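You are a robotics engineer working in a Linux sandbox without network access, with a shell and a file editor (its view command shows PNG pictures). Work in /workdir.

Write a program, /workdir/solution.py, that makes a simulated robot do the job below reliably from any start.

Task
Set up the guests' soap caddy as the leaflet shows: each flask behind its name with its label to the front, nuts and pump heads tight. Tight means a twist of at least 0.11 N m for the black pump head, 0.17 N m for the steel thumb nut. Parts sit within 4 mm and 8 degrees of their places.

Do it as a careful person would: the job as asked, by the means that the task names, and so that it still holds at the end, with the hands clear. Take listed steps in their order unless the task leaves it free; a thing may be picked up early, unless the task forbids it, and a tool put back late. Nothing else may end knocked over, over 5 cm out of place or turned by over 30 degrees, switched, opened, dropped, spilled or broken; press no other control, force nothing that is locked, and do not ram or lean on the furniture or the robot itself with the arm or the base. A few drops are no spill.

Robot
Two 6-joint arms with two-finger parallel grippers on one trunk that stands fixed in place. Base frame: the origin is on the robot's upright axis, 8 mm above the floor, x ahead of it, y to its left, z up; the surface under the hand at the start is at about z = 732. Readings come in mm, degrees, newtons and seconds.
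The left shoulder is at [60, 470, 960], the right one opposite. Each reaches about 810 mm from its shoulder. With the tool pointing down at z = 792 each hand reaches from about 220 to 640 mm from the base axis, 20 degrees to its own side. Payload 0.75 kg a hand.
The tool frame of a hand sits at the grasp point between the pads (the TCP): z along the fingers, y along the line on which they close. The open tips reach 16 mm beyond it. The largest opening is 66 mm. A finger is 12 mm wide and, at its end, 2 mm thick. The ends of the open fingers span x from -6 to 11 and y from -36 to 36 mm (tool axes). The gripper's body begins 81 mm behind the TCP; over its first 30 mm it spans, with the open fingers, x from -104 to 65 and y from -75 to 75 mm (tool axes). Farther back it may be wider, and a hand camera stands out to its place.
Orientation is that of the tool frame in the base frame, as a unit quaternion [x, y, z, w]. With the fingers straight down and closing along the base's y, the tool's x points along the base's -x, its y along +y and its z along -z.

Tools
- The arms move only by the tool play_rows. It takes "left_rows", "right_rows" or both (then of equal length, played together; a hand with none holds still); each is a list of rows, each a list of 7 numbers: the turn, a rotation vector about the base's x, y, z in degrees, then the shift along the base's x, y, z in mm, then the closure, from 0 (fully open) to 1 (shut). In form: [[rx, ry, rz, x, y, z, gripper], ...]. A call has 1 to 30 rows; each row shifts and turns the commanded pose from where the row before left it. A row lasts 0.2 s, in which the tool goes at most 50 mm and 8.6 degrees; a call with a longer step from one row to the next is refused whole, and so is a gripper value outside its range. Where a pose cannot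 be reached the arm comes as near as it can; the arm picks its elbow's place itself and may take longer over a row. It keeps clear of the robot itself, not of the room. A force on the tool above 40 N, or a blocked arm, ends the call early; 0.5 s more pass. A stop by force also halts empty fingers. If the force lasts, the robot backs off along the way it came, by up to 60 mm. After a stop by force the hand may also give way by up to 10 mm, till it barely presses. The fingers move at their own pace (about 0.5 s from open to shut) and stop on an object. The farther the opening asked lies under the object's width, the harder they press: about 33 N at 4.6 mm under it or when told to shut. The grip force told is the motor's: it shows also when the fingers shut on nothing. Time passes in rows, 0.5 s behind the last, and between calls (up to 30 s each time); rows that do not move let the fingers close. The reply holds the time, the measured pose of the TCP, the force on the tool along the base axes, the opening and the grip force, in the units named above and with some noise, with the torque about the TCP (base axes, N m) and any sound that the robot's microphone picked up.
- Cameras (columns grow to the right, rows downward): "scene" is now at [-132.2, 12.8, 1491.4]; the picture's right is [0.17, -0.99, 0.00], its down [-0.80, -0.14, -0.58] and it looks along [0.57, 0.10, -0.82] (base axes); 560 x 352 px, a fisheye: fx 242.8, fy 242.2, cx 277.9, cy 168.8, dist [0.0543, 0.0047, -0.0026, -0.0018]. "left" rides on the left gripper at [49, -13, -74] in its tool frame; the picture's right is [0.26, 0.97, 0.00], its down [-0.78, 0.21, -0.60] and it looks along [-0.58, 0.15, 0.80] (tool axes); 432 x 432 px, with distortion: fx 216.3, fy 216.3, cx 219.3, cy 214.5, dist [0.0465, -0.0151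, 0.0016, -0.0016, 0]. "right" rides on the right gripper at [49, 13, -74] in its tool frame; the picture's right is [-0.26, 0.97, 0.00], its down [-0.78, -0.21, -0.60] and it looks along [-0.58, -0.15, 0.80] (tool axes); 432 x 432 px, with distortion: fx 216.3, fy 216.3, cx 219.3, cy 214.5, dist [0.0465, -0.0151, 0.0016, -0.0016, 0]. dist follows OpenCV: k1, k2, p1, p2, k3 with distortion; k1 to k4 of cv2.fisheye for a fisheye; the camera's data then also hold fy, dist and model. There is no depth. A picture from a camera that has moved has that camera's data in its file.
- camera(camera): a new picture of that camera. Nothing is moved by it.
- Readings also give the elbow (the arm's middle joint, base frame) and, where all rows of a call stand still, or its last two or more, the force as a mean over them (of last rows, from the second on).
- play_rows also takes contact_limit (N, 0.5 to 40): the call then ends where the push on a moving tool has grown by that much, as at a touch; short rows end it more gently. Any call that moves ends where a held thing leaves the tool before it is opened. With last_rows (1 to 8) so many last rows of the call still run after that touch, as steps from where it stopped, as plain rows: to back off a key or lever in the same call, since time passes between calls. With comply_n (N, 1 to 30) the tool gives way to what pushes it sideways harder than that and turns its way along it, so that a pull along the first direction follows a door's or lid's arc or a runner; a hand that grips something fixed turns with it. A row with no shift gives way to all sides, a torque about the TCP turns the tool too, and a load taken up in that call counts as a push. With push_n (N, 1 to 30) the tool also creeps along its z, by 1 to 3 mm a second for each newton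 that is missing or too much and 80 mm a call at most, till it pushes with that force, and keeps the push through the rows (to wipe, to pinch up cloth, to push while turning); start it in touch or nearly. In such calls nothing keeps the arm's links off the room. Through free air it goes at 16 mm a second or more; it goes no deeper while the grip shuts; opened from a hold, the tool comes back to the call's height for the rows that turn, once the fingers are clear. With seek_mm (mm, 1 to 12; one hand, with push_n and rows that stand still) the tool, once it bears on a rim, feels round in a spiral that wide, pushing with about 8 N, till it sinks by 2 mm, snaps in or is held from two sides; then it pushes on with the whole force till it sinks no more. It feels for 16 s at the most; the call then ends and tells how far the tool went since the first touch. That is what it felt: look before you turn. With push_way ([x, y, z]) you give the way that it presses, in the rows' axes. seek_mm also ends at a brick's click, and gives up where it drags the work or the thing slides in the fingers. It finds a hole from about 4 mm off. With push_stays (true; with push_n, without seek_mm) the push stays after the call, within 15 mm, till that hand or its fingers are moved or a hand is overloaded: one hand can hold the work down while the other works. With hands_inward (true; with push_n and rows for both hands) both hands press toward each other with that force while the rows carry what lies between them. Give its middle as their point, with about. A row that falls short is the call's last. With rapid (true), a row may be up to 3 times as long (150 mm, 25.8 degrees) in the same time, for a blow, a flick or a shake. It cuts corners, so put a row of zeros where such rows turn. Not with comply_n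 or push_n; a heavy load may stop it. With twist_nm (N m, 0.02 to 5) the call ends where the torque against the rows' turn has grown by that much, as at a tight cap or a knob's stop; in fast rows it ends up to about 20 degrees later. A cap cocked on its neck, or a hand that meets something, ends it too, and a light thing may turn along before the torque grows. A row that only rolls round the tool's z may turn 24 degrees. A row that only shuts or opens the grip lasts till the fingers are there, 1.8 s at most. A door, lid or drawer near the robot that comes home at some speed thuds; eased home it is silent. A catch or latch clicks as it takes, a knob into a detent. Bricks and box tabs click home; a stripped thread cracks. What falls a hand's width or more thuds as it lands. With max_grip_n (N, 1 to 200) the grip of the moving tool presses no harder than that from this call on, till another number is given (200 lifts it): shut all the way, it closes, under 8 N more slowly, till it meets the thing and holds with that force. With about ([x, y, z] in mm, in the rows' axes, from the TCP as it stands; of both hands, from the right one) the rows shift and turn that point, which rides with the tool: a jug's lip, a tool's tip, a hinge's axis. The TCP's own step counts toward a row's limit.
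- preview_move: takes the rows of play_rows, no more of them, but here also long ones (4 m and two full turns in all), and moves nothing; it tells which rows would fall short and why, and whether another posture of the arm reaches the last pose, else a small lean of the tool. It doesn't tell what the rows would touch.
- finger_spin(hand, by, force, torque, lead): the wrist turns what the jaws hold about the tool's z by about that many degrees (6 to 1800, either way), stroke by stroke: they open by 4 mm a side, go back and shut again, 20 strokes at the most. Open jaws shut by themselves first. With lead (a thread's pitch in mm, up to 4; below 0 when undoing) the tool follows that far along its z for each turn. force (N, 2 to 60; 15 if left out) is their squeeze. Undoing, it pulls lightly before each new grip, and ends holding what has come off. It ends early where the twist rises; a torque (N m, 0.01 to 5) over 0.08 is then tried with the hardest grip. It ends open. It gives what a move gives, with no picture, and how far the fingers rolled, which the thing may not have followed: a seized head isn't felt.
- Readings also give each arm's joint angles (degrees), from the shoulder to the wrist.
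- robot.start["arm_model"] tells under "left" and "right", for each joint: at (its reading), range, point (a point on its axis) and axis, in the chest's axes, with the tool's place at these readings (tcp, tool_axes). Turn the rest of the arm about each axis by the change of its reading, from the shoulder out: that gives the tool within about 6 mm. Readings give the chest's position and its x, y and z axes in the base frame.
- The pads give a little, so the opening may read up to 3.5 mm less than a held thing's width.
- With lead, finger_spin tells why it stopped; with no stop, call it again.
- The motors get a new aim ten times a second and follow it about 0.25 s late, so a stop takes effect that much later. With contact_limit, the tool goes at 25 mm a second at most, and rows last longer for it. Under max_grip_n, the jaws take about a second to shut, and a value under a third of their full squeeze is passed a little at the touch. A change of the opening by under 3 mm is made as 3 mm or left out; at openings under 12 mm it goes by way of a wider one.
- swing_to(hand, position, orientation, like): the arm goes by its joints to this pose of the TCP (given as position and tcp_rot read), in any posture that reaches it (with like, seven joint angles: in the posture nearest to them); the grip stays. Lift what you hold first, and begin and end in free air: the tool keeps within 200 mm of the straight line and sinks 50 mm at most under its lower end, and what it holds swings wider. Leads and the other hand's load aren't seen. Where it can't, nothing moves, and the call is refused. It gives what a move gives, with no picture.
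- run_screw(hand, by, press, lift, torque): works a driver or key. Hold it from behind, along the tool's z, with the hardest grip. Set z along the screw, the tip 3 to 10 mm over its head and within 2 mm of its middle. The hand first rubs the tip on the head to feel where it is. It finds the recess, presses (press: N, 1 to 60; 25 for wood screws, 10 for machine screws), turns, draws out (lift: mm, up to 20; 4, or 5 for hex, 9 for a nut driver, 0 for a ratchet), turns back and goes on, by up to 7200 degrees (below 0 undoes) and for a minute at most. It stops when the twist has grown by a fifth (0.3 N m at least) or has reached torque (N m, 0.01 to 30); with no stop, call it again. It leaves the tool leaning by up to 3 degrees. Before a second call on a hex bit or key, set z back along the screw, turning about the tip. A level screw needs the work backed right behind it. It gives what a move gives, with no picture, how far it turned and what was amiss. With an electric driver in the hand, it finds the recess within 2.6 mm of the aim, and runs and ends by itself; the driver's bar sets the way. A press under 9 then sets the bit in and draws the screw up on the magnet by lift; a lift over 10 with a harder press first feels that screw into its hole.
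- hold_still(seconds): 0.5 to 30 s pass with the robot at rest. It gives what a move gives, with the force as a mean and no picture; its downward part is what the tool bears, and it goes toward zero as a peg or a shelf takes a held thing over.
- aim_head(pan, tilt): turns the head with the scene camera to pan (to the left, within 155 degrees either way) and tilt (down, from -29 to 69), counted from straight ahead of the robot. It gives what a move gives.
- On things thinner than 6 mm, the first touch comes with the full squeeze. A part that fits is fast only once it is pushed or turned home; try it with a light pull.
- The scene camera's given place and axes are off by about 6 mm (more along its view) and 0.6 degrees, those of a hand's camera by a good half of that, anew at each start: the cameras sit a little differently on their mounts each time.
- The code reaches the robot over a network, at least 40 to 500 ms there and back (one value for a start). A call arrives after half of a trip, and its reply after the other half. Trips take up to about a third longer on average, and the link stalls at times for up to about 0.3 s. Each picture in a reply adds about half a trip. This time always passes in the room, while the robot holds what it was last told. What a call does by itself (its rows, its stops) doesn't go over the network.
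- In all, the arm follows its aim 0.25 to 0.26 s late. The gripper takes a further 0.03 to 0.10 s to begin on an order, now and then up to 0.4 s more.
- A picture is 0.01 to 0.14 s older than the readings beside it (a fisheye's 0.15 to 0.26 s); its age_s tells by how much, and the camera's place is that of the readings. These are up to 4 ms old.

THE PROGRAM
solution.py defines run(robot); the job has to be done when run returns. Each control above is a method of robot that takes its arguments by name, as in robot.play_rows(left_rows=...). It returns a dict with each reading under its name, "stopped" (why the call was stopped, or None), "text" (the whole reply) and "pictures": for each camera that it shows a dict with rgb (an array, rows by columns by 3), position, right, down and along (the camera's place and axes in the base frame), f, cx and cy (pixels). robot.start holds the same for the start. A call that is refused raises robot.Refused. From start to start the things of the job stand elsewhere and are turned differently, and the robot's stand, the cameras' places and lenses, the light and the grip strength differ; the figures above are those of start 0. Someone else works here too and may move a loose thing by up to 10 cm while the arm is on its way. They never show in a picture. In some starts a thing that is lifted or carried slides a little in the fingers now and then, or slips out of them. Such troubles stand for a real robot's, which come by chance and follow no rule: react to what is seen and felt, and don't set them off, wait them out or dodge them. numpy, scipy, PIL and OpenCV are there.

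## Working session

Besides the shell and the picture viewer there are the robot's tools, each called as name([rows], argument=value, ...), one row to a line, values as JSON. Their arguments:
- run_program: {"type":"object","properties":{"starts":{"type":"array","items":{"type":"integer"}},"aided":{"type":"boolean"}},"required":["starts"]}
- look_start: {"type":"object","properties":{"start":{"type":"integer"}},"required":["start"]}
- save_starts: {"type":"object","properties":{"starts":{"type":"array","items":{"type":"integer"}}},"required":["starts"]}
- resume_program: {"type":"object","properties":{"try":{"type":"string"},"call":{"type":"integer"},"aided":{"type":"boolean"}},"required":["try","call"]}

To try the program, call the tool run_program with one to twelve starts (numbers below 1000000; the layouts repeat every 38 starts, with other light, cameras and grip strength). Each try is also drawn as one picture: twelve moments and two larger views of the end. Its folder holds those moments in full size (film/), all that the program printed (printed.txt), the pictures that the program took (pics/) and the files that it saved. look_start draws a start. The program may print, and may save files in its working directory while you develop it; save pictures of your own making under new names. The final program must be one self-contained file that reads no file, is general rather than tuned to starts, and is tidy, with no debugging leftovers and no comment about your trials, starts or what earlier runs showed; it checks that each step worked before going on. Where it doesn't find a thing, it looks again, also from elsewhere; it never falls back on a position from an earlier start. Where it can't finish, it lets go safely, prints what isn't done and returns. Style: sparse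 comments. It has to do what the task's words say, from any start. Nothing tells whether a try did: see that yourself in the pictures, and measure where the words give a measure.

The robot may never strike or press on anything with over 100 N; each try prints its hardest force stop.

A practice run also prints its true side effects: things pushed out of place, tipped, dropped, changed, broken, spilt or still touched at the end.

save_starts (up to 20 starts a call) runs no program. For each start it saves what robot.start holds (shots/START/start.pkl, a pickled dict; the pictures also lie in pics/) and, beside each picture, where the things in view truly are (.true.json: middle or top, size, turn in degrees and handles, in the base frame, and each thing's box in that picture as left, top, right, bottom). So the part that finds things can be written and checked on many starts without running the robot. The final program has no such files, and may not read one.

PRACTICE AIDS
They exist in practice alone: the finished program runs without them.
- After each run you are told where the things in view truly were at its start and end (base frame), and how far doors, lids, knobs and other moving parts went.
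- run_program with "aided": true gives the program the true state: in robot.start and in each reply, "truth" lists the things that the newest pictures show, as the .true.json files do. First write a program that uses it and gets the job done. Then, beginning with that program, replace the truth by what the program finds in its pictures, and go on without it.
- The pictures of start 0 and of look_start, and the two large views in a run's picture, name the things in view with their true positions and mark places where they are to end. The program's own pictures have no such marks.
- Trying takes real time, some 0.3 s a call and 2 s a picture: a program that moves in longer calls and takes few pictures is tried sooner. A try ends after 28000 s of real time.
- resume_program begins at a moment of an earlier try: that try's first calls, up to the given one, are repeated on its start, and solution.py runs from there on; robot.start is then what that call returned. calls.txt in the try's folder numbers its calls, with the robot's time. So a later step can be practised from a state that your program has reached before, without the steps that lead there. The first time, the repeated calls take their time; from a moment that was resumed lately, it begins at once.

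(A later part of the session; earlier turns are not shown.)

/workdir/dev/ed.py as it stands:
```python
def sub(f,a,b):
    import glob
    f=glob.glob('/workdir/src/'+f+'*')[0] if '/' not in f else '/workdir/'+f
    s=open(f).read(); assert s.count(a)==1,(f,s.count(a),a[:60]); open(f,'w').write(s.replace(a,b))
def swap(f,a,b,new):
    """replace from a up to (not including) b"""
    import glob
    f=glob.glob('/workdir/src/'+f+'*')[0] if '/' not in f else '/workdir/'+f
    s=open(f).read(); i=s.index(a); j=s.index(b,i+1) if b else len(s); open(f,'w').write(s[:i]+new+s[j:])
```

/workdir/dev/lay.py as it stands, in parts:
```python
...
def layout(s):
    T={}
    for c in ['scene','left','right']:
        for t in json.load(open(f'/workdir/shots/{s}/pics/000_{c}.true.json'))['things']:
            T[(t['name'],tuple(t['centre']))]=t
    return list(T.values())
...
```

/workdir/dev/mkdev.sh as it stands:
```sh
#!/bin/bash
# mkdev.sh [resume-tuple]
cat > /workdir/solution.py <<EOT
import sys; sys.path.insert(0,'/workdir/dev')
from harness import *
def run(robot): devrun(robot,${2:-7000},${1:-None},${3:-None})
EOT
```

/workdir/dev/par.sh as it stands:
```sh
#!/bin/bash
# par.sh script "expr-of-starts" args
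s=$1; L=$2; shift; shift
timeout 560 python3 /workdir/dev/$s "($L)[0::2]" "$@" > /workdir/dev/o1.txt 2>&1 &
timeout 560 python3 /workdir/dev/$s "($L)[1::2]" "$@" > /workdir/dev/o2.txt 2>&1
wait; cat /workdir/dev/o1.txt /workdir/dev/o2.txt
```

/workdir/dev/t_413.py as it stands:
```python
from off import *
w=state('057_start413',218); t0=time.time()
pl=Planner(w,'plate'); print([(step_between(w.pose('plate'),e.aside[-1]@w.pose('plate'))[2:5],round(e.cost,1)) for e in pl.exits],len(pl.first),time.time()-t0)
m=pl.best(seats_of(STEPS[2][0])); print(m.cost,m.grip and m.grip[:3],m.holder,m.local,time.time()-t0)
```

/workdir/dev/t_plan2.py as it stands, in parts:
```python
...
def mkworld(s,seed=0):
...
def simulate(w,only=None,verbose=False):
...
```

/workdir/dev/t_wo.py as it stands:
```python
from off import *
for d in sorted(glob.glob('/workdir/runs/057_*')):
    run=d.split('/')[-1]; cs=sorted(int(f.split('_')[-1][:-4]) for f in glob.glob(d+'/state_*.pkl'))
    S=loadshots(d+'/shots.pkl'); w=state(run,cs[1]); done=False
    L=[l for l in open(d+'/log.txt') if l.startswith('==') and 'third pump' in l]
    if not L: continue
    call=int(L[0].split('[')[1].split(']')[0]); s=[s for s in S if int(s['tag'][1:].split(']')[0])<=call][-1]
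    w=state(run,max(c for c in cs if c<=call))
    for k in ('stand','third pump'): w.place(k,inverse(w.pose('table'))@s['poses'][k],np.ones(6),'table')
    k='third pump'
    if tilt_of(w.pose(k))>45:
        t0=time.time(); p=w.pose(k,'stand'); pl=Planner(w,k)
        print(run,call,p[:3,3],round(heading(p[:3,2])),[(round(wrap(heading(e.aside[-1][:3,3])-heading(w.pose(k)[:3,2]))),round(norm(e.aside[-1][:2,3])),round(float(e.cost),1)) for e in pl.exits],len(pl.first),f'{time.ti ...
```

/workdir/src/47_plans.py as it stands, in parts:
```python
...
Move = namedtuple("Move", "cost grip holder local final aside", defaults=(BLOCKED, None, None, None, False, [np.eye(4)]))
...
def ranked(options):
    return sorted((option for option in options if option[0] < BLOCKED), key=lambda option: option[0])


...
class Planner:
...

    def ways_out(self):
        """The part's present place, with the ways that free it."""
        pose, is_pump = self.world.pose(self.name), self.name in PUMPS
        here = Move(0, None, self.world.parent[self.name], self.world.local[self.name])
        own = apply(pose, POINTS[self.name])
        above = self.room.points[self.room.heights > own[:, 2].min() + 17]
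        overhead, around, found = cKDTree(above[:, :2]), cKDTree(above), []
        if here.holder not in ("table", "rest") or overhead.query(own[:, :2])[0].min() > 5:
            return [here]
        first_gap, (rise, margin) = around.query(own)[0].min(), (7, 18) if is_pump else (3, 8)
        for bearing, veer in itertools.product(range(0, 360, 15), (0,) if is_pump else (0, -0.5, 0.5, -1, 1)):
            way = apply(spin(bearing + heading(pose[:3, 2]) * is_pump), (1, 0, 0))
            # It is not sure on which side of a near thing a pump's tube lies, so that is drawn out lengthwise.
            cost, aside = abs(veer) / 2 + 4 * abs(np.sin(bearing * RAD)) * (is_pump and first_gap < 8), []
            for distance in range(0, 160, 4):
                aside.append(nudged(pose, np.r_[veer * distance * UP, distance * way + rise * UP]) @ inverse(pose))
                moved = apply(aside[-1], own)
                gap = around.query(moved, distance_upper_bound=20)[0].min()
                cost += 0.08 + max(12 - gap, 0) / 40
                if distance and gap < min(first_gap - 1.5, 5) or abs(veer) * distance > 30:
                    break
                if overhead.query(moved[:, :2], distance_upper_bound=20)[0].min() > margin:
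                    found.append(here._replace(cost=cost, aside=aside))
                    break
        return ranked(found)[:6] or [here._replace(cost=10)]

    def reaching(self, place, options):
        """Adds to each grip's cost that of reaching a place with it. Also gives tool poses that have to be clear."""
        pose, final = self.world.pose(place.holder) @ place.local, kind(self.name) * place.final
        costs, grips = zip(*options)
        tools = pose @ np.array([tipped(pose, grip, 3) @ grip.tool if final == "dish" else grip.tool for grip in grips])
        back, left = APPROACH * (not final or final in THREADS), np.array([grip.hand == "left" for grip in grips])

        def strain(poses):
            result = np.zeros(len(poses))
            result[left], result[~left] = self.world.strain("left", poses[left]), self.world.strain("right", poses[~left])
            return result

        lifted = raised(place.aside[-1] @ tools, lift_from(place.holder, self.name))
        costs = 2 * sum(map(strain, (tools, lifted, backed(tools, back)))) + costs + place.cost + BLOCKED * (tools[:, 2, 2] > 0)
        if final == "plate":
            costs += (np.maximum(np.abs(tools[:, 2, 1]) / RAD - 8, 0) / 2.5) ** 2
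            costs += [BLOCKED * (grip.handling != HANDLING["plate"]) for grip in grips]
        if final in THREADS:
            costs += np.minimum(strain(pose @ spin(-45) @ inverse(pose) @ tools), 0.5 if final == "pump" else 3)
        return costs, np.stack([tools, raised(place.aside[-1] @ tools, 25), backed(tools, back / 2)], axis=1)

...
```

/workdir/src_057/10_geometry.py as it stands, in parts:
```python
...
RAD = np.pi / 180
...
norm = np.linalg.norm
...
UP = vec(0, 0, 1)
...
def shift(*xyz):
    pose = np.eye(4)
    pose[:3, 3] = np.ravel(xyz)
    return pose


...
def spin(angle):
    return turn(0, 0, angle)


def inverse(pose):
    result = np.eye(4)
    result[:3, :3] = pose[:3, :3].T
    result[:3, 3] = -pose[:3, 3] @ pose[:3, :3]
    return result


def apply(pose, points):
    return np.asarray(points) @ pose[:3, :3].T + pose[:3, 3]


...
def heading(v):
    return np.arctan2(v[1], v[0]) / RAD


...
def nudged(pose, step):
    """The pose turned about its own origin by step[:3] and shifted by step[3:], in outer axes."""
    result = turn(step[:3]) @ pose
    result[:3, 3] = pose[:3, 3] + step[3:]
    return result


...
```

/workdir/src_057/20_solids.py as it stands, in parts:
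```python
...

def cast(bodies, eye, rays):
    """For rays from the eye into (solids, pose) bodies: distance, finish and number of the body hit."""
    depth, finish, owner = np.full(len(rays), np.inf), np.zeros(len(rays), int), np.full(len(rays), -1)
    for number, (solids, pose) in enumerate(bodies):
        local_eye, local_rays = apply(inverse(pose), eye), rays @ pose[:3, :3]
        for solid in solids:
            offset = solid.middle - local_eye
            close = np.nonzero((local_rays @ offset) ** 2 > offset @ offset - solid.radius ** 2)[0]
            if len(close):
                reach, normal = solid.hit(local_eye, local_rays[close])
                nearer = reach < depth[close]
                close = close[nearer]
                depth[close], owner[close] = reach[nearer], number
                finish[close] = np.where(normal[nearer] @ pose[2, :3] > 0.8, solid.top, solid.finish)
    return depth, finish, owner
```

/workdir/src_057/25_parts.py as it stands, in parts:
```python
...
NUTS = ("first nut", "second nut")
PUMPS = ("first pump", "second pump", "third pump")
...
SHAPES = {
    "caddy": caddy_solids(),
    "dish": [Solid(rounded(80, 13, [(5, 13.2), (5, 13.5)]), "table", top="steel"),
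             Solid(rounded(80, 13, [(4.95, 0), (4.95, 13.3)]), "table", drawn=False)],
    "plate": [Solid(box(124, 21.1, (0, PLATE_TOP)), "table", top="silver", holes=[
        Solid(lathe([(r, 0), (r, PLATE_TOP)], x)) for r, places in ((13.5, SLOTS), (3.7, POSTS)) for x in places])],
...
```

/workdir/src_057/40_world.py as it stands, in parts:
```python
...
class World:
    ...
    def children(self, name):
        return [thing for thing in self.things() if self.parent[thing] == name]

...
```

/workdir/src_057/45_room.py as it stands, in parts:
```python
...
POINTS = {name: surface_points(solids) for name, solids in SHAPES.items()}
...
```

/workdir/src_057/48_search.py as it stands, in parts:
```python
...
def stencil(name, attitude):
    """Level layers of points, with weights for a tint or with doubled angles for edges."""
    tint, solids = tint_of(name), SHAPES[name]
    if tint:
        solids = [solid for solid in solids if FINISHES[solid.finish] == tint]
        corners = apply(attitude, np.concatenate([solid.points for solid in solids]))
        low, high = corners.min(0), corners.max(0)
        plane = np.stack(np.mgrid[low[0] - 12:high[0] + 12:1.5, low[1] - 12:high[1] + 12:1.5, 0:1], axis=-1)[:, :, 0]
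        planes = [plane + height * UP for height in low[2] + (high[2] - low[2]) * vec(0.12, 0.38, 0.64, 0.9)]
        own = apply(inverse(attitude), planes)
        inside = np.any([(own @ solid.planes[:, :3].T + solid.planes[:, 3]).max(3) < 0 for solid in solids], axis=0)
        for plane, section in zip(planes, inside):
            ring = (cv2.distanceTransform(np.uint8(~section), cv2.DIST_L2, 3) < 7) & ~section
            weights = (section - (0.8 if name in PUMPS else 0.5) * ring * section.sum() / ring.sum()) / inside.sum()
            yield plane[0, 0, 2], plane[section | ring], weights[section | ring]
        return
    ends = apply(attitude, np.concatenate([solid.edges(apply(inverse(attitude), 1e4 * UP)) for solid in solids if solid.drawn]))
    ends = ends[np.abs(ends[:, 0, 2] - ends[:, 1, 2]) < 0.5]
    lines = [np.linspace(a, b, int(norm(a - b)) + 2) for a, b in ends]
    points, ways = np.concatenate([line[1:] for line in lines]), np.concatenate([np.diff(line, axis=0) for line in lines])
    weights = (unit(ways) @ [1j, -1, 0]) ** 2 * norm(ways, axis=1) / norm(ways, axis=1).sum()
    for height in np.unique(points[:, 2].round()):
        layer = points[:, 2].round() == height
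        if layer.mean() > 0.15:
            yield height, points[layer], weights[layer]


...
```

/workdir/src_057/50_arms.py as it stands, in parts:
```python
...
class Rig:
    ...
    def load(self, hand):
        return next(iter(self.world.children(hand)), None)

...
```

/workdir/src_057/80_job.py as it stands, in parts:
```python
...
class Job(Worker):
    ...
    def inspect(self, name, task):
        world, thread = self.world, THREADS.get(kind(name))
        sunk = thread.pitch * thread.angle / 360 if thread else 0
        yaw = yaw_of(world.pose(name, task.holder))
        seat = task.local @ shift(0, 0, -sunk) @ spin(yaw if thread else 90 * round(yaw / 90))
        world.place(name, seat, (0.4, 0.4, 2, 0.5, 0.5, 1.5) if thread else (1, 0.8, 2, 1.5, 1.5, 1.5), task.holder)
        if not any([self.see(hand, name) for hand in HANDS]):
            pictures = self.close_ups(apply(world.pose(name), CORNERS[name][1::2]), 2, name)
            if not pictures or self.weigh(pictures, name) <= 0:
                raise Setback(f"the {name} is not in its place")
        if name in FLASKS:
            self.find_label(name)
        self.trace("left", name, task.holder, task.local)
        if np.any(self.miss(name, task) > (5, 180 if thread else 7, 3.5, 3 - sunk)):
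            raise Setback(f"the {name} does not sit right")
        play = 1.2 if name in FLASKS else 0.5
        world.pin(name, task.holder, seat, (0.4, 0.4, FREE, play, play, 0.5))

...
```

```bash
cd /workdir/dev; cat > e1.py <<'E'
from ed import *
sub('20','''def cast(bodies, eye, rays):''','''def enclosed(solids, pose, points):
    own = apply(inverse(pose), points)
    return np.any([(own @ solid.planes[:, :3].T + solid.planes[:, 3]).max(-1) < 0 for solid in solids], axis=0)


def cast(bodies, eye, rays):''')
sub('48','''        own = apply(inverse(attitude), planes)
        inside = np.any([(own @ solid.planes[:, :3].T + solid.planes[:, 3]).max(3) < 0 for solid in solids], axis=0)
''','''        inside = enclosed(solids, attitude, planes)
''')
swap('47','    def ways_out(self):','    def reaching(','''    def ways_out(self):
        """The part's present place, with the ways that free it."""
        world, is_pump = self.world, self.name in PUMPS
        here, pose = Move(0, None, world.parent[self.name], world.local[self.name]), world.pose(self.name)
        own = apply(pose, POINTS[self.name])
        above = self.room.points[self.room.heights > own[:, 2].min() + 17]
        overhead, around, found = cKDTree(above[:, :2]), cKDTree(above), []
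        if here.holder not in ("table", "rest") or overhead.query(own[:, :2])[0].min() > 5:
            return [here]

        def caught(points):
            return enclosed(SHAPES["stand"][2:], world.pose("stand"), points).sum() if "stand" in world.local else 0

        first_gap, (rise, margin) = around.query(own)[0].min(), (7, 18) if is_pump else (3, 8)
        for bearing, veer in itertools.product(range(0, 360, 15), (0,) if is_pump else (0, -0.5, 0.5, -1, 1)):
            way = apply(spin(bearing + heading(pose[:3, 2]) * is_pump), (1, 0, 0))
            # It is not sure on which side of a near thing a pump's tube lies, so that is drawn out lengthwise.
            cost, aside = abs(veer) / 2 + 10 * np.sin(bearing * RAD) ** 2 * (is_pump and first_gap < 8), []
            for distance in range(0, 160, 4):
                aside.append(nudged(pose, np.r_[veer * distance * UP, distance * way + rise * UP]) @ inverse(pose))
                moved = apply(aside[-1], own)
                gap = around.query(moved, distance_upper_bound=20)[0].min()
                cost += 0.08 + max(12 - gap, 0) / 40
                if gap < min(first_gap - 1.5, 5) or caught(moved) > caught(own) or abs(veer) * distance > 30:
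                    break
                if overhead.query(moved[:, :2], distance_upper_bound=20)[0].min() > margin:
                    found.append(here._replace(cost=cost, aside=aside))
                    break
        return ranked(found)[:6] or [here._replace(cost=10)]

''')
E
python3 e1.py; timeout 300 python3 t_wo.py; cat lay.py; ls ../shots | tr '\n' ' '
```

```text
057_start386 943 [-79.1  44.5  18. ] 88 [(-15, 92, 4.1), (-30, 104, 5.5), (0, 88, 6.5), (-150, 144, 7.0), (-45, 128, 8.3)] 10 1s
057_start395 1195 [-67.9  47.2  17.4] 111 [(-30, 80, 1.7), (-15, 80, 1.7), (0, 84, 1.8), (-45, 84, 1.8), (-60, 100, 2.1), (-75, 132, 2.7)] 9 0s
057_start397 864 [-52.1  17.1  25.1] -33 [(120, 52, 1.1), (135, 52, 1.1), (105, 56, 1.2), (150, 56, 1.2), (90, 60, 1.3), (165, 68, 1.6)] 51 0s
057_start412 946 [-78.   49.3  14.9] 88 [(178, 0, 10.0)] 11 0s
057_start415 989 [10.5 10.7 24.4] -47 [(135, 64, 1.4), (120, 68, 1.4), (150, 68, 1.4), (105, 76, 1.6), (-45, 116, 2.4), (-30, 116, 2.4)] 20 1s
057_start417 1121 [ 8.6 46.2 18. ] 36 [(45, 44, 1.0), (60, 44, 1.0), (30, 48, 1.0), (15, 56, 1.2), (0, 76, 1.6), (-135, 128, 2.6)] 14 0s
import json,pickle,numpy as np,cv2
def layout(s):
    T={}
    for c in ['scene','left','right']:
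        for t in json.load(open(f'/workdir/shots/{s}/pics/000_{c}.true.json'))['things']:
            T[(t['name'],tuple(t['centre']))]=t
    return list(T.values())
if __name__=='__main__':
    print(layout(0)[0]); print(set(t['name'] for s in range(38) for t in layout(s)))
    ims=[]
    k=.25
    f=lambda x,y:(int((600-y)*k),int((800-x)*k))
    for s in range(38):
        im=np.full((200,300,3),255,np.uint8)
        for sg in(-1,1): cv2.circle(im,f(60,470*sg),int(592*k),(200,200,200))
        cv2.line(im,f(145,600),f(145,-600),(100,100,100))
        for t in layout(s):
            n=t['name']; c=t['centre']; a=np.radians(t['yaw']); R=np.array([[np.cos(a),-np.sin(a)],[np.sin(a),np.cos(a)]])
            P=np.array([[-1,-1],[1,-1],[1,1],[-1,1]])*np.array(t['size'][:2])/2@R.T+c[:2]
            col=(160,160,0) if 'teal' in n else (200,100,255) if 'pink' in n else (0,140,255) if 'orange' in n else (0,0,0) if 'black' in n else (255,0,0) if 'steel' in n else (0,160,0)
            cv2.polylines(im,[np.array([f(*p) for p in P])],True,col)
            if 'flask' in n or 'bottle' in n: cv2.line(im,f(*P[0]),f(*P[1]),(0,0,255),1)
            if 'bottle' in n:
                for x in(-112,-62,0,62,112): cv2.circle(im,f(*(R@[x,25]+c[:2])),2,(0,0,0),-1)
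        cv2.putText(im,str(s),(3,14),0,.5,(0,0,255)); cv2.rectangle(im,(0,0),(299,199),(0,0,0)); ims.append(im)
    ims+=[ims[0]*0]*4
    cv2.imwrite('/workdir/pics/lay.png',np.vstack([np.hstack(ims[i:i+6]) for i in range(0,42,6)]))
0 1 10 100 101 102 103 104 105 106 107 109 11 110 111 112 113 114 115 119 12 121 126 127 129 13 130 132 134 135 136 14 141 15 152 153 157 159 16 165 167 17 179 18 19 190 191 195 2 20 203 21 217 22 228 229 23 233 24 241 25 255 26 266 267 27 28 29 3 30 31 32 33 34 35 36 37 38 39 4 40 41 42 43 45 46 47 48 49 5 50 500 501 502 503 504 505 506 507 508 509 51 510 511 512 513 514 515 516 517 518 519 52 53 54 56 57 58 59 6 60 61 62 63 64 65 66 67 68 69 7 71 72 73 74 75 76 77 78 79 8 80 81 83 84 85 86 87 88 89 9 90 91 92 94 95 96 97 98 99 
```

```bash
cd /workdir/dev; cat > e1.py <<'E'
from ed import *
sub('47','''        first_gap, (rise, margin) = around.query(own)[0].min(), (7, 18) if is_pump else (3, 8)
''','''        rise, margin = (7, 18) if is_pump else (3, 8)
        first_gap = around.query(own + rise * UP)[0].min()
''')
sub('47','''                cost += 0.08 + max(12 - gap, 0) / 40
                if gap < min(first_gap - 1.5, 5) or caught(moved) > caught(own) or abs(veer) * distance > 30:
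                    break
''','''                cost += 0.08 + max(12 - gap, 0) / 40 + 3 * (gap < min(first_gap - 1.5, 5) or caught(moved) > caught(own))
                if cost > 25 or abs(veer) * distance > 30:
                    break
''')
sub('47','or [here._replace(cost=10)]','or [here._replace(cost=25)]')
E
python3 e1.py; timeout 300 python3 t_wo.py;  timeout 200 python3 t_413.py; cat > t1.py <<'E'
from lay import layout
import glob,numpy as np,collections
D=collections.defaultdict(list)
for d in glob.glob('/workdir/shots/*'):
    s=int(d.split('/')[-1]); L=layout(s); c=[t for t in L if 'bottle caddy' in t['name']]; p=[t for t in L if 'lock' in t['name']]
    if c and p: D[s%38].append((s,c[0]['centre'][0],c[0]['centre'][1],c[0]['yaw'],p[0]['centre'][0],c[0]['centre'][2]))
for k in sorted(D):
    a=np.array(D[k]); print(k,len(a),'caddy x',a[:,1].min().round(),a[:,1].max().round(),'y',a[:,2].min().round(),a[:,2].max().round(),'yaw',a[:,3].min().round(),a[:,3].max().round(),'plate x',a[:,4].min().round(),a[:,4].max().round(),'z',a[:,5].min().round(),a[:,5].max().round())
E
python3 t1.py
```

```text
057_start386 943 [-79.1  44.5  18. ] 88 [(-15, 92, 4.1), (-30, 104, 5.5), (0, 88, 6.5), (-150, 144, 7.0), (-45, 128, 8.3), (60, 32, 12.3)] 11 0s
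057_start395 1195 [-67.9  47.2  17.4] 111 [(-30, 80, 1.7), (-15, 80, 1.7), (0, 84, 1.8), (-45, 84, 1.8), (-60, 100, 2.1), (-75, 132, 2.7)] 9 0s
057_start397 864 [-52.1  17.1  25.1] -33 [(120, 52, 1.1), (135, 52, 1.1), (105, 56, 1.2), (150, 56, 1.2), (90, 60, 1.3), (165, 68, 1.6)] 51 0s
057_start412 946 [-78.   49.3  14.9] 88 [(-15, 88, 3.8), (-30, 100, 5.3), (0, 84, 5.9), (-150, 152, 6.6), (-45, 120, 8.0), (45, 40, 13.4)] 11 0s
057_start415 989 [10.5 10.7 24.4] -47 [(135, 64, 1.4), (120, 68, 1.4), (150, 68, 1.4), (105, 76, 1.6), (-45, 116, 2.4), (-30, 116, 2.4)] 20 0s
057_start417 1121 [ 8.6 46.2 18. ] 36 [(45, 44, 1.0), (60, 44, 1.0), (30, 48, 1.0), (15, 56, 1.2), (0, 76, 1.6), (-135, 128, 2.6)] 14 0s
[(array([-12.,  24.,  -0.]), np.float64(0.8)), (array([-12. ,  23.2,   6.2]), np.float64(0.8)), (array([-12. ,  23.2,  -6.2]), np.float64(0.8)), (array([-14. ,  24.2,  14. ]), np.float64(0.9)), (array([-14. ,  19.8,  19.8]), np.float64(0.9)), (array([-14. ,  19.8, -19.8]), np.float64(0.9))] 8 1.351832389831543
14.311945910004868 ('right', Handling(width=37, opening=56, tips=0, lift=0, entry=0, inside=0), 30) table [[  -0.    1.    0.  530.]
 [  -1.   -0.    0. -200.]
 [   0.    0.    1.    0.]
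 [   0.    0.    0.    1.]] 2.544527053833008
0 8 caddy x 485.0 545.0 y -100.0 -6.0 yaw 71.0 71.0 plate x 305.0 365.0 z 803.0 821.0
1 8 caddy x 388.0 442.0 y -113.0 -67.0 yaw -101.0 -101.0 plate x 221.0 275.0 z 803.0 822.0
2 3 caddy x 434.0 434.0 y 149.0 149.0 yaw -91.0 -91.0 plate x 258.0 258.0 z 812.0 820.0
3 3 caddy x 442.0 442.0 y 123.0 123.0 yaw -62.0 -62.0 plate x 261.0 261.0 z 815.0 822.0
4 3 caddy x 415.0 415.0 y 8.0 8.0 yaw -74.0 -73.0 plate x 251.0 251.0 z 813.0 820.0
5 7 caddy x 434.0 492.0 y -286.0 -70.0 yaw -116.0 -116.0 plate x 229.0 287.0 z 806.0 821.0
6 2 caddy x 514.0 514.0 y 2.0 2.0 yaw -86.0 -86.0 plate x 324.0 324.0 z 804.0 807.0
7 6 caddy x 519.0 519.0 y 148.0 148.0 yaw -72.0 -72.0 plate x 324.0 324.0 z 806.0 819.0
8 4 caddy x 463.0 463.0 y -64.0 -64.0 yaw -89.0 -89.0 plate x 298.0 298.0 z 808.0 822.0
9 4 caddy x 402.0 402.0 y -108.0 -108.0 yaw 93.0 93.0 plate x 251.0 251.0 z 804.0 806.0
10 4 caddy x 418.0 418.0 y 50.0 50.0 yaw -105.0 -105.0 plate x 252.0 252.0 z 812.0 820.0
11 4 caddy x 457.0 457.0 y 102.0 102.0 yaw -65.0 -65.0 plate x 252.0 252.0 z 810.0 815.0
12 5 caddy x 481.0 481.0 y -55.0 -54.0 yaw -87.0 -87.0 plate x 296.0 296.0 z 805.0 823.0
13 8 caddy x 399.0 449.0 y 23.0 27.0 yaw -78.0 -78.0 plate x 217.0 267.0 z 803.0 821.0
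14 4 caddy x 460.0 460.0 y 52.0 53.0 yaw -90.0 -90.0 plate x 306.0 306.0 z 808.0 815.0
15 6 caddy x 496.0 496.0 y 20.0 20.0 yaw -70.0 -70.0 plate x 342.0 342.0 z 809.0 822.0
16 5 caddy x 404.0 452.0 y 12.0 64.0 yaw -87.0 -87.0 plate x 267.0 315.0 z 807.0 822.0
17 2 caddy x 422.0 422.0 y -13.0 -13.0 yaw -84.0 -84.0 plate x 276.0 276.0 z 804.0 816.0
18 5 caddy x 509.0 509.0 y 11.0 11.0 yaw -81.0 -81.0 plate x 324.0 324.0 z 803.0 812.0
19 4 caddy x 486.0 486.0 y -56.0 -56.0 yaw -108.0 -108.0 plate x 322.0 322.0 z 803.0 815.0
20 5 caddy x 481.0 481.0 y 133.0 134.0 yaw -93.0 -93.0 plate x 312.0 312.0 z 804.0 814.0
21 5 caddy x 448.0 504.0 y 8.0 51.0 yaw -113.0 -113.0 plate x 281.0 338.0 z 808.0 822.0
22 5 caddy x 474.0 474.0 y 100.0 100.0 yaw -92.0 -92.0 plate x 346.0 346.0 z 806.0 819.0
23 4 caddy x 416.0 416.0 y 55.0 55.0 yaw -78.0 -78.0 plate x 232.0 232.0 z 808.0 822.0
24 4 caddy x 383.0 432.0 y -138.0 -127.0 yaw -124.0 -124.0 plate x 242.0 290.0 z 808.0 819.0
25 4 caddy x 470.0 522.0 y -39.0 8.0 yaw -84.0 -84.0 plate x 293.0 346.0 z 810.0 821.0
26 3 caddy x 447.0 447.0 y -48.0 -48.0 yaw -117.0 -117.0 plate x 283.0 283.0 z 817.0 822.0
27 7 caddy x 545.0 545.0 y -71.0 -71.0 yaw -115.0 -115.0 plate x 382.0 382.0 z 809.0 821.0
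28 3 caddy x 461.0 473.0 y -38.0 61.0 yaw -106.0 -106.0 plate x 287.0 299.0 z 808.0 822.0
29 3 caddy x 493.0 493.0 y 64.0 64.0 yaw -81.0 -81.0 plate x 330.0 330.0 z 804.0 816.0
30 3 caddy x 511.0 511.0 y -69.0 -69.0 yaw -63.0 -63.0 plate x 355.0 355.0 z 805.0 815.0
31 3 caddy x 405.0 405.0 y 79.0 79.0 yaw -100.0 -100.0 plate x 253.0 253.0 z 803.0 820.0
32 1 caddy x 457.0 457.0 y 99.0 99.0 yaw -99.0 -99.0 plate x 285.0 285.0 z 806.0 806.0
33 3 caddy x 392.0 392.0 y -10.0 -10.0 yaw -91.0 -91.0 plate x 247.0 247.0 z 812.0 816.0
34 3 caddy x 417.0 417.0 y 27.0 27.0 yaw -89.0 -89.0 plate x 239.0 239.0 z 810.0 817.0
35 3 caddy x 496.0 496.0 y 18.0 18.0 yaw -107.0 -107.0 plate x 362.0 362.0 z 806.0 822.0
36 3 caddy x 439.0 439.0 y 45.0 45.0 yaw -77.0 -77.0 plate x 271.0 271.0 z 810.0 823.0
37 3 caddy x 475.0 475.0 y -91.0 -91.0 yaw -116.0 -116.0 plate x 288.0 288.0 z 806.0 818.0
```

```bash
cd /workdir/dev; cat > e1.py <<'E'
from ed import *
sub('80','''(5, 180 if thread else 7, 3.5, 3 - sunk)):''','''(5, 180 if thread else 7, 3.5, (5 if name in NUTS else 3) - sunk)):''')
E
python3 e1.py; cat > t_plan3.py <<'E'
from t_plan2 import *
for s in eval(sys.argv[1]):
    t0=time.time(); w=mkworld(s); rng=np.random.default_rng(s); x=w.pose('caddy')[0,3]
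    xs=[mk for k in range(s%38,520,38) if os.path.exists(f'/workdir/shots/{k}') for mk in [[t for t in layout(k) if 'bottle caddy' in t['name']][0]['centre'][0]]]
    d=shift(max(xs)-50-x,rng.uniform(-60,60),0)
    for k in w.children('table'): w.local[k]=d@w.local[k]
    p=w.pose('plate')[:2,3]; out=simulate(w,sys.argv[2:])
    if out: print(s,p.round(),' | '.join(out),f'{time.time()-t0:.0f}s',flush=True)
E
./par.sh t_plan3.py "list(range(38))" plate dish flask
```

```text
2 [208. 107.] lock  l-10w37t/13,l0w42c/4 6s
4 [201.  74.] lock  l30w37t/14,l0w42c/4 5s
10 [202. 124.] lock  l-20w37t/13,l0w42c/4 5s
28 [249.  68.] drip  NONE0 3s
34 [189. -45.] lock  NONE0 2s
36 [221. -33.] lock  l10w37t/12,l10w42c/4 6s
1 [ 225. -101.] lock  r45w42c/8 4s
3 [211.  50.] lock  l-10w37t/12,l0w42c/4 7s
9 [201. -63.] lock  NONE0 2s
11 [202. 108.] drip  NONE0 | lock  l20w37t/13,l0w42c/4 6s
13 [217.  83.] lock  l10w37t/11,l0w42c/4 3s
17 [226. -37.] lock  l0w37t/10,l0w42c/4 4s
23 [182. 126.] lock  NONE0 1s
31 [203.  94.] lock  l20w37t/14,l0w42c/4 4s
33 [197. -22.] lock  l30w37t/15,l-10w42c/4 5s
```

```bash
cd /workdir/dev; cat >> t1.py <<'E'
print()
for k in sorted(D):
    a=np.array(sorted(D[k]))
    if np.ptp(a[:,1])+np.ptp(a[:,2])>4: print(k,[(int(r[0]),int(r[1]),int(r[2])) for r in a])
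E
python3 t1.py | tail -n +40
```

```text
0 [(0, 545, -6), (38, 485, -100), (76, 545, -6), (114, 485, -100), (152, 485, -100), (190, 485, -100), (228, 545, -6), (266, 485, -100)]
1 [(1, 388, -113), (39, 442, -67), (77, 442, -67), (115, 388, -112), (153, 388, -112), (191, 442, -67), (229, 388, -112), (267, 442, -67)]
5 [(5, 434, -70), (43, 434, -70), (81, 492, -286), (119, 434, -70), (157, 492, -286), (195, 492, -286), (233, 434, -70)]
13 [(13, 399, 27), (51, 449, 23), (89, 449, 23), (127, 449, 23), (165, 449, 23), (203, 399, 27), (241, 399, 27), (507, 449, 23)]
16 [(16, 404, 64), (54, 452, 12), (92, 452, 13), (130, 452, 12), (510, 452, 12)]
21 [(21, 504, 8), (59, 504, 8), (97, 448, 51), (135, 504, 8), (515, 448, 51)]
24 [(24, 432, -138), (62, 432, -138), (100, 432, -138), (518, 383, -127)]
25 [(25, 522, -39), (63, 470, 8), (101, 522, -39), (519, 470, 8)]
28 [(28, 461, 61), (66, 473, -38), (104, 461, 61)]
```

save_starts(starts=[541,579,617,655,693,555,593,631,669,707,566,604,642,680,718,543,581,619,657,695])

```text
shots/541: start.pkl, pics/000_scene.true.json, pics/000_right.true.json, pics/000_left.true.json
shots/579: start.pkl, pics/000_scene.true.json, pics/000_right.true.json, pics/000_left.true.json
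shots/617: start.pkl, pics/000_scene.true.json, pics/000_right.true.json, pics/000_left.true.json
shots/655: start.pkl, pics/000_scene.true.json, pics/000_right.true.json, pics/000_left.true.json
shots/693: start.pkl, pics/000_scene.true.json, pics/000_right.true.json, pics/000_left.true.json
shots/555: start.pkl, pics/000_scene.true.json, pics/000_right.true.json, pics/000_left.true.json
shots/593: start.pkl, pics/000_scene.true.json, pics/000_right.true.json, pics/000_left.true.json
shots/631: start.pkl, pics/000_scene.true.json, pics/000_right.true.json, pics/000_left.true.json
shots/669: start.pkl, pics/000_scene.true.json, pics/000_right.true.json, pics/000_left.true.json
shots/707: start.pkl, pics/000_scene.true.json, pics/000_right.true.json, pics/000_left.true.json
shots/566: start.pkl, pics/000_scene.true.json, pics/000_right.true.json, pics/000_left.true.json
shots/604: start.pkl, pics/000_scene.true.json, pics/000_right.true.json, pics/000_left.true.json
shots/642: start.pkl, pics/000_scene.true.json, pics/000_right.true.json, pics/000_left.true.json
shots/680: start.pkl, pics/000_scene.true.json, pics/000_right.true.json, pics/000_left.true.json
shots/718: start.pkl, pics/000_scene.true.json, pics/000_right.true.json, pics/000_left.true.json
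shots/543: start.pkl, pics/000_scene.true.json, pics/000_right.true.json, pics/000_left.true.json
shots/581: start.pkl, pics/000_scene.true.json, pics/000_right.true.json, pics/000_left.true.json
shots/619: start.pkl, pics/000_scene.true.json, pics/000_right.true.json, pics/000_left.true.json
shots/657: start.pkl, pics/000_scene.true.json, pics/000_right.true.json, pics/000_left.true.json
shots/695: start.pkl, pics/000_scene.true.json, pics/000_right.true.json, pics/000_left.true.json
```

```bash
cd /workdir/dev; python3 t1.py | tail -n +40 | cut -c1-250;  python3 t1.py | head -38 | awk '{printf "%s:%s ", $1, $2}'; cat > t2.py <<'E'
from core import *
import collections
from lay import layout
D=collections.defaultdict(set)
for d in sorted(glob.glob('/workdir/runs/*')):
    s=int(d.split('start')[1]); f=d+'/shots.pkl'
    if s<300 or not os.path.exists(f): continue
    try: sh=pickle.load(open(f,'rb'))
    except Exception: continue
    c=[t for t in sh.get('truth') or [] if 'bottle caddy' in t['name']]
    c0=[t for t in layout(s%38) if 'bottle caddy' in t['name']][0]['centre']
    if c and norm(np.array(c[0]['centre'][:2])-c0[:2])>15: D[s%38].add((s,*np.round(c[0]['centre'][:2])))
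print(); print({k:[tuple(map(int,x)) for x in v] for k,v in D.items()})
E
timeout 100 python3 t2.py
```

```text
0 [(0, 545, -6), (38, 485, -100), (76, 545, -6), (114, 485, -100), (152, 485, -100), (190, 485, -100), (228, 545, -6), (266, 485, -100)]
1 [(1, 388, -113), (39, 442, -67), (77, 442, -67), (115, 388, -112), (153, 388, -112), (191, 442, -67), (229, 388, -112), (267, 442, -67)]
5 [(5, 434, -70), (43, 434, -70), (81, 492, -286), (119, 434, -70), (157, 492, -286), (195, 492, -286), (233, 434, -70)]
13 [(13, 399, 27), (51, 449, 23), (89, 449, 23), (127, 449, 23), (165, 449, 23), (203, 399, 27), (241, 399, 27), (507, 449, 23)]
16 [(16, 404, 64), (54, 452, 12), (92, 452, 13), (130, 452, 12), (510, 452, 12)]
21 [(21, 504, 8), (59, 504, 8), (97, 448, 51), (135, 504, 8), (515, 448, 51)]
24 [(24, 432, -138), (62, 432, -138), (100, 432, -138), (518, 383, -127)]
25 [(25, 522, -39), (63, 470, 8), (101, 522, -39), (519, 470, 8)]
28 [(28, 461, 61), (66, 473, -38), (104, 461, 61)]
0:8 1:8 2:3 3:3 4:3 5:7 6:2 7:6 8:4 9:9 10:4 11:9 12:5 13:8 14:4 15:6 16:5 17:2 18:5 19:4 20:5 21:5 22:5 23:9 24:4 25:4 26:3 27:7 28:3 29:3 30:3 31:3 32:1 33:3 34:8 35:3 36:3 37:3 
{6: [(386, 459, -42)], 16: [(396, 401, -36)], 17: [(397, 370, -61)], 32: [(412, 416, 41)], 33: [(413, 342, -9)]}
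```

save_starts(starts=[534,572,535,573,536,574,540,542,546,551,558,596,561,599,562,600,563,601,567,605])

```text
shots/534: start.pkl, pics/000_scene.true.json, pics/000_right.true.json, pics/000_left.true.json
shots/572: start.pkl, pics/000_scene.true.json, pics/000_right.true.json, pics/000_left.true.json
shots/535: start.pkl, pics/000_scene.true.json, pics/000_right.true.json, pics/000_left.true.json
shots/573: start.pkl, pics/000_scene.true.json, pics/000_right.true.json, pics/000_left.true.json
shots/536: start.pkl, pics/000_scene.true.json, pics/000_right.true.json, pics/000_left.true.json
shots/574: start.pkl, pics/000_scene.true.json, pics/000_right.true.json, pics/000_left.true.json
shots/540: start.pkl, pics/000_scene.true.json, pics/000_right.true.json, pics/000_left.true.json
shots/542: start.pkl, pics/000_scene.true.json, pics/000_right.true.json, pics/000_left.true.json
shots/546: start.pkl, pics/000_scene.true.json, pics/000_right.true.json, pics/000_left.true.json
shots/551: start.pkl, pics/000_scene.true.json, pics/000_right.true.json, pics/000_left.true.json
shots/558: start.pkl, pics/000_scene.true.json, pics/000_right.true.json, pics/000_left.true.json
shots/596: start.pkl, pics/000_scene.true.json, pics/000_right.true.json, pics/000_left.true.json
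shots/561: start.pkl, pics/000_scene.true.json, pics/000_right.true.json, pics/000_left.true.json
shots/599: start.pkl, pics/000_scene.true.json, pics/000_right.true.json, pics/000_left.true.json
shots/562: start.pkl, pics/000_scene.true.json, pics/000_right.true.json, pics/000_left.true.json
shots/600: start.pkl, pics/000_scene.true.json, pics/000_right.true.json, pics/000_left.true.json
shots/563: start.pkl, pics/000_scene.true.json, pics/000_right.true.json, pics/000_left.true.json
shots/601: start.pkl, pics/000_scene.true.json, pics/000_right.true.json, pics/000_left.true.json
shots/567: start.pkl, pics/000_scene.true.json, pics/000_right.true.json, pics/000_left.true.json
shots/605: start.pkl, pics/000_scene.true.json, pics/000_right.true.json, pics/000_left.true.json
```

save_starts(starts=[568,606,569,607,386,396,397,412,413,538,576,549,587,564,602,565,603,560,598,556])

```text
shots/568: start.pkl, pics/000_scene.true.json, pics/000_right.true.json, pics/000_left.true.json
shots/606: start.pkl, pics/000_scene.true.json, pics/000_right.true.json, pics/000_left.true.json
shots/569: start.pkl, pics/000_scene.true.json, pics/000_right.true.json, pics/000_left.true.json
shots/607: start.pkl, pics/000_scene.true.json, pics/000_right.true.json, pics/000_left.true.json
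shots/386: start.pkl, pics/000_scene.true.json, pics/000_right.true.json, pics/000_left.true.json
shots/396: start.pkl, pics/000_scene.true.json, pics/000_right.true.json, pics/000_left.true.json
shots/397: start.pkl, pics/000_scene.true.json, pics/000_right.true.json, pics/000_left.true.json
shots/412: start.pkl, pics/000_scene.true.json, pics/000_right.true.json, pics/000_left.true.json
shots/413: start.pkl, pics/000_scene.true.json, pics/000_right.true.json, pics/000_left.true.json
shots/538: start.pkl, pics/000_scene.true.json, pics/000_right.true.json, pics/000_left.true.json
shots/576: start.pkl, pics/000_scene.true.json, pics/000_right.true.json, pics/000_left.true.json
shots/549: start.pkl, pics/000_scene.true.json, pics/000_right.true.json, pics/000_left.true.json
shots/587: start.pkl, pics/000_scene.true.json, pics/000_right.true.json, pics/000_left.true.json
shots/564: start.pkl, pics/000_scene.true.json, pics/000_right.true.json, pics/000_left.true.json
shots/602: start.pkl, pics/000_scene.true.json, pics/000_right.true.json, pics/000_left.true.json
shots/565: start.pkl, pics/000_scene.true.json, pics/000_right.true.json, pics/000_left.true.json
shots/603: start.pkl, pics/000_scene.true.json, pics/000_right.true.json, pics/000_left.true.json
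shots/560: start.pkl, pics/000_scene.true.json, pics/000_right.true.json, pics/000_left.true.json
shots/598: start.pkl, pics/000_scene.true.json, pics/000_right.true.json, pics/000_left.true.json
shots/556: start.pkl, pics/000_scene.true.json, pics/000_right.true.json, pics/000_left.true.json
```

```bash
cd /workdir/dev; cat > t3.py <<'E'
from lay import layout
import glob,numpy as np,collections
V={}
for s in sorted(int(d.split('/')[-1]) for d in glob.glob('/workdir/shots/*')):
    c=[t for t in layout(s) if 'bottle caddy' in t['name']]
    if not c: continue
    p=np.array(c[0]['centre'][:2])
    for k,(q,L) in V.items():
        if k%38==s%38 and np.linalg.norm(p-q)<5: L.append(s); break
    else: V[s]=(p,[s])
print({k:(k%38,*map(int,v[0]),len(v[1])) for k,v in V.items() if k>=38})
E
python3 t3.py
```

```text
{38: (0, 485, -100, 5), 39: (1, 442, -67, 4), 51: (13, 449, 23, 5), 54: (16, 452, 12, 4), 63: (25, 470, 8, 2), 66: (28, 473, -38, 1), 81: (5, 492, -286, 3), 97: (21, 448, 51, 2), 386: (6, 459, -42, 1), 396: (16, 401, -36, 1), 397: (17, 370, -61, 2), 412: (32, 416, 41, 1), 413: (33, 342, -9, 2), 518: (24, 383, -127, 2), 596: (26, 544, -71, 1)}
```

```bash
cd /workdir/dev; ./par.sh t_plan2.py "[38,39,51,54,63,66,81,97,386,396,397,412,413,518,596,1,13,23,5]"; ./mkdev.sh
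```

```text
397 17 [ 224. -126.] lock  r0w37t/11,r0w42c/4 6s
413 33 [197. -15.] lock  l30w37t/15,l10w42c/4 8s
596 26 [380. -58.] left  r52w23c/5,Sl45:30 9s
13 13 [217.  39.] lock  l10w37t/12,l-10w42c/4 6s
5 5 [229. -47.] lock  r10w37r/9,r-10w42c/3 7s
1 1 [ 221. -102.] lock  r-38w42c/10 8s
23 23 [232. 103.] lock  l-10w42c/8 6s
```

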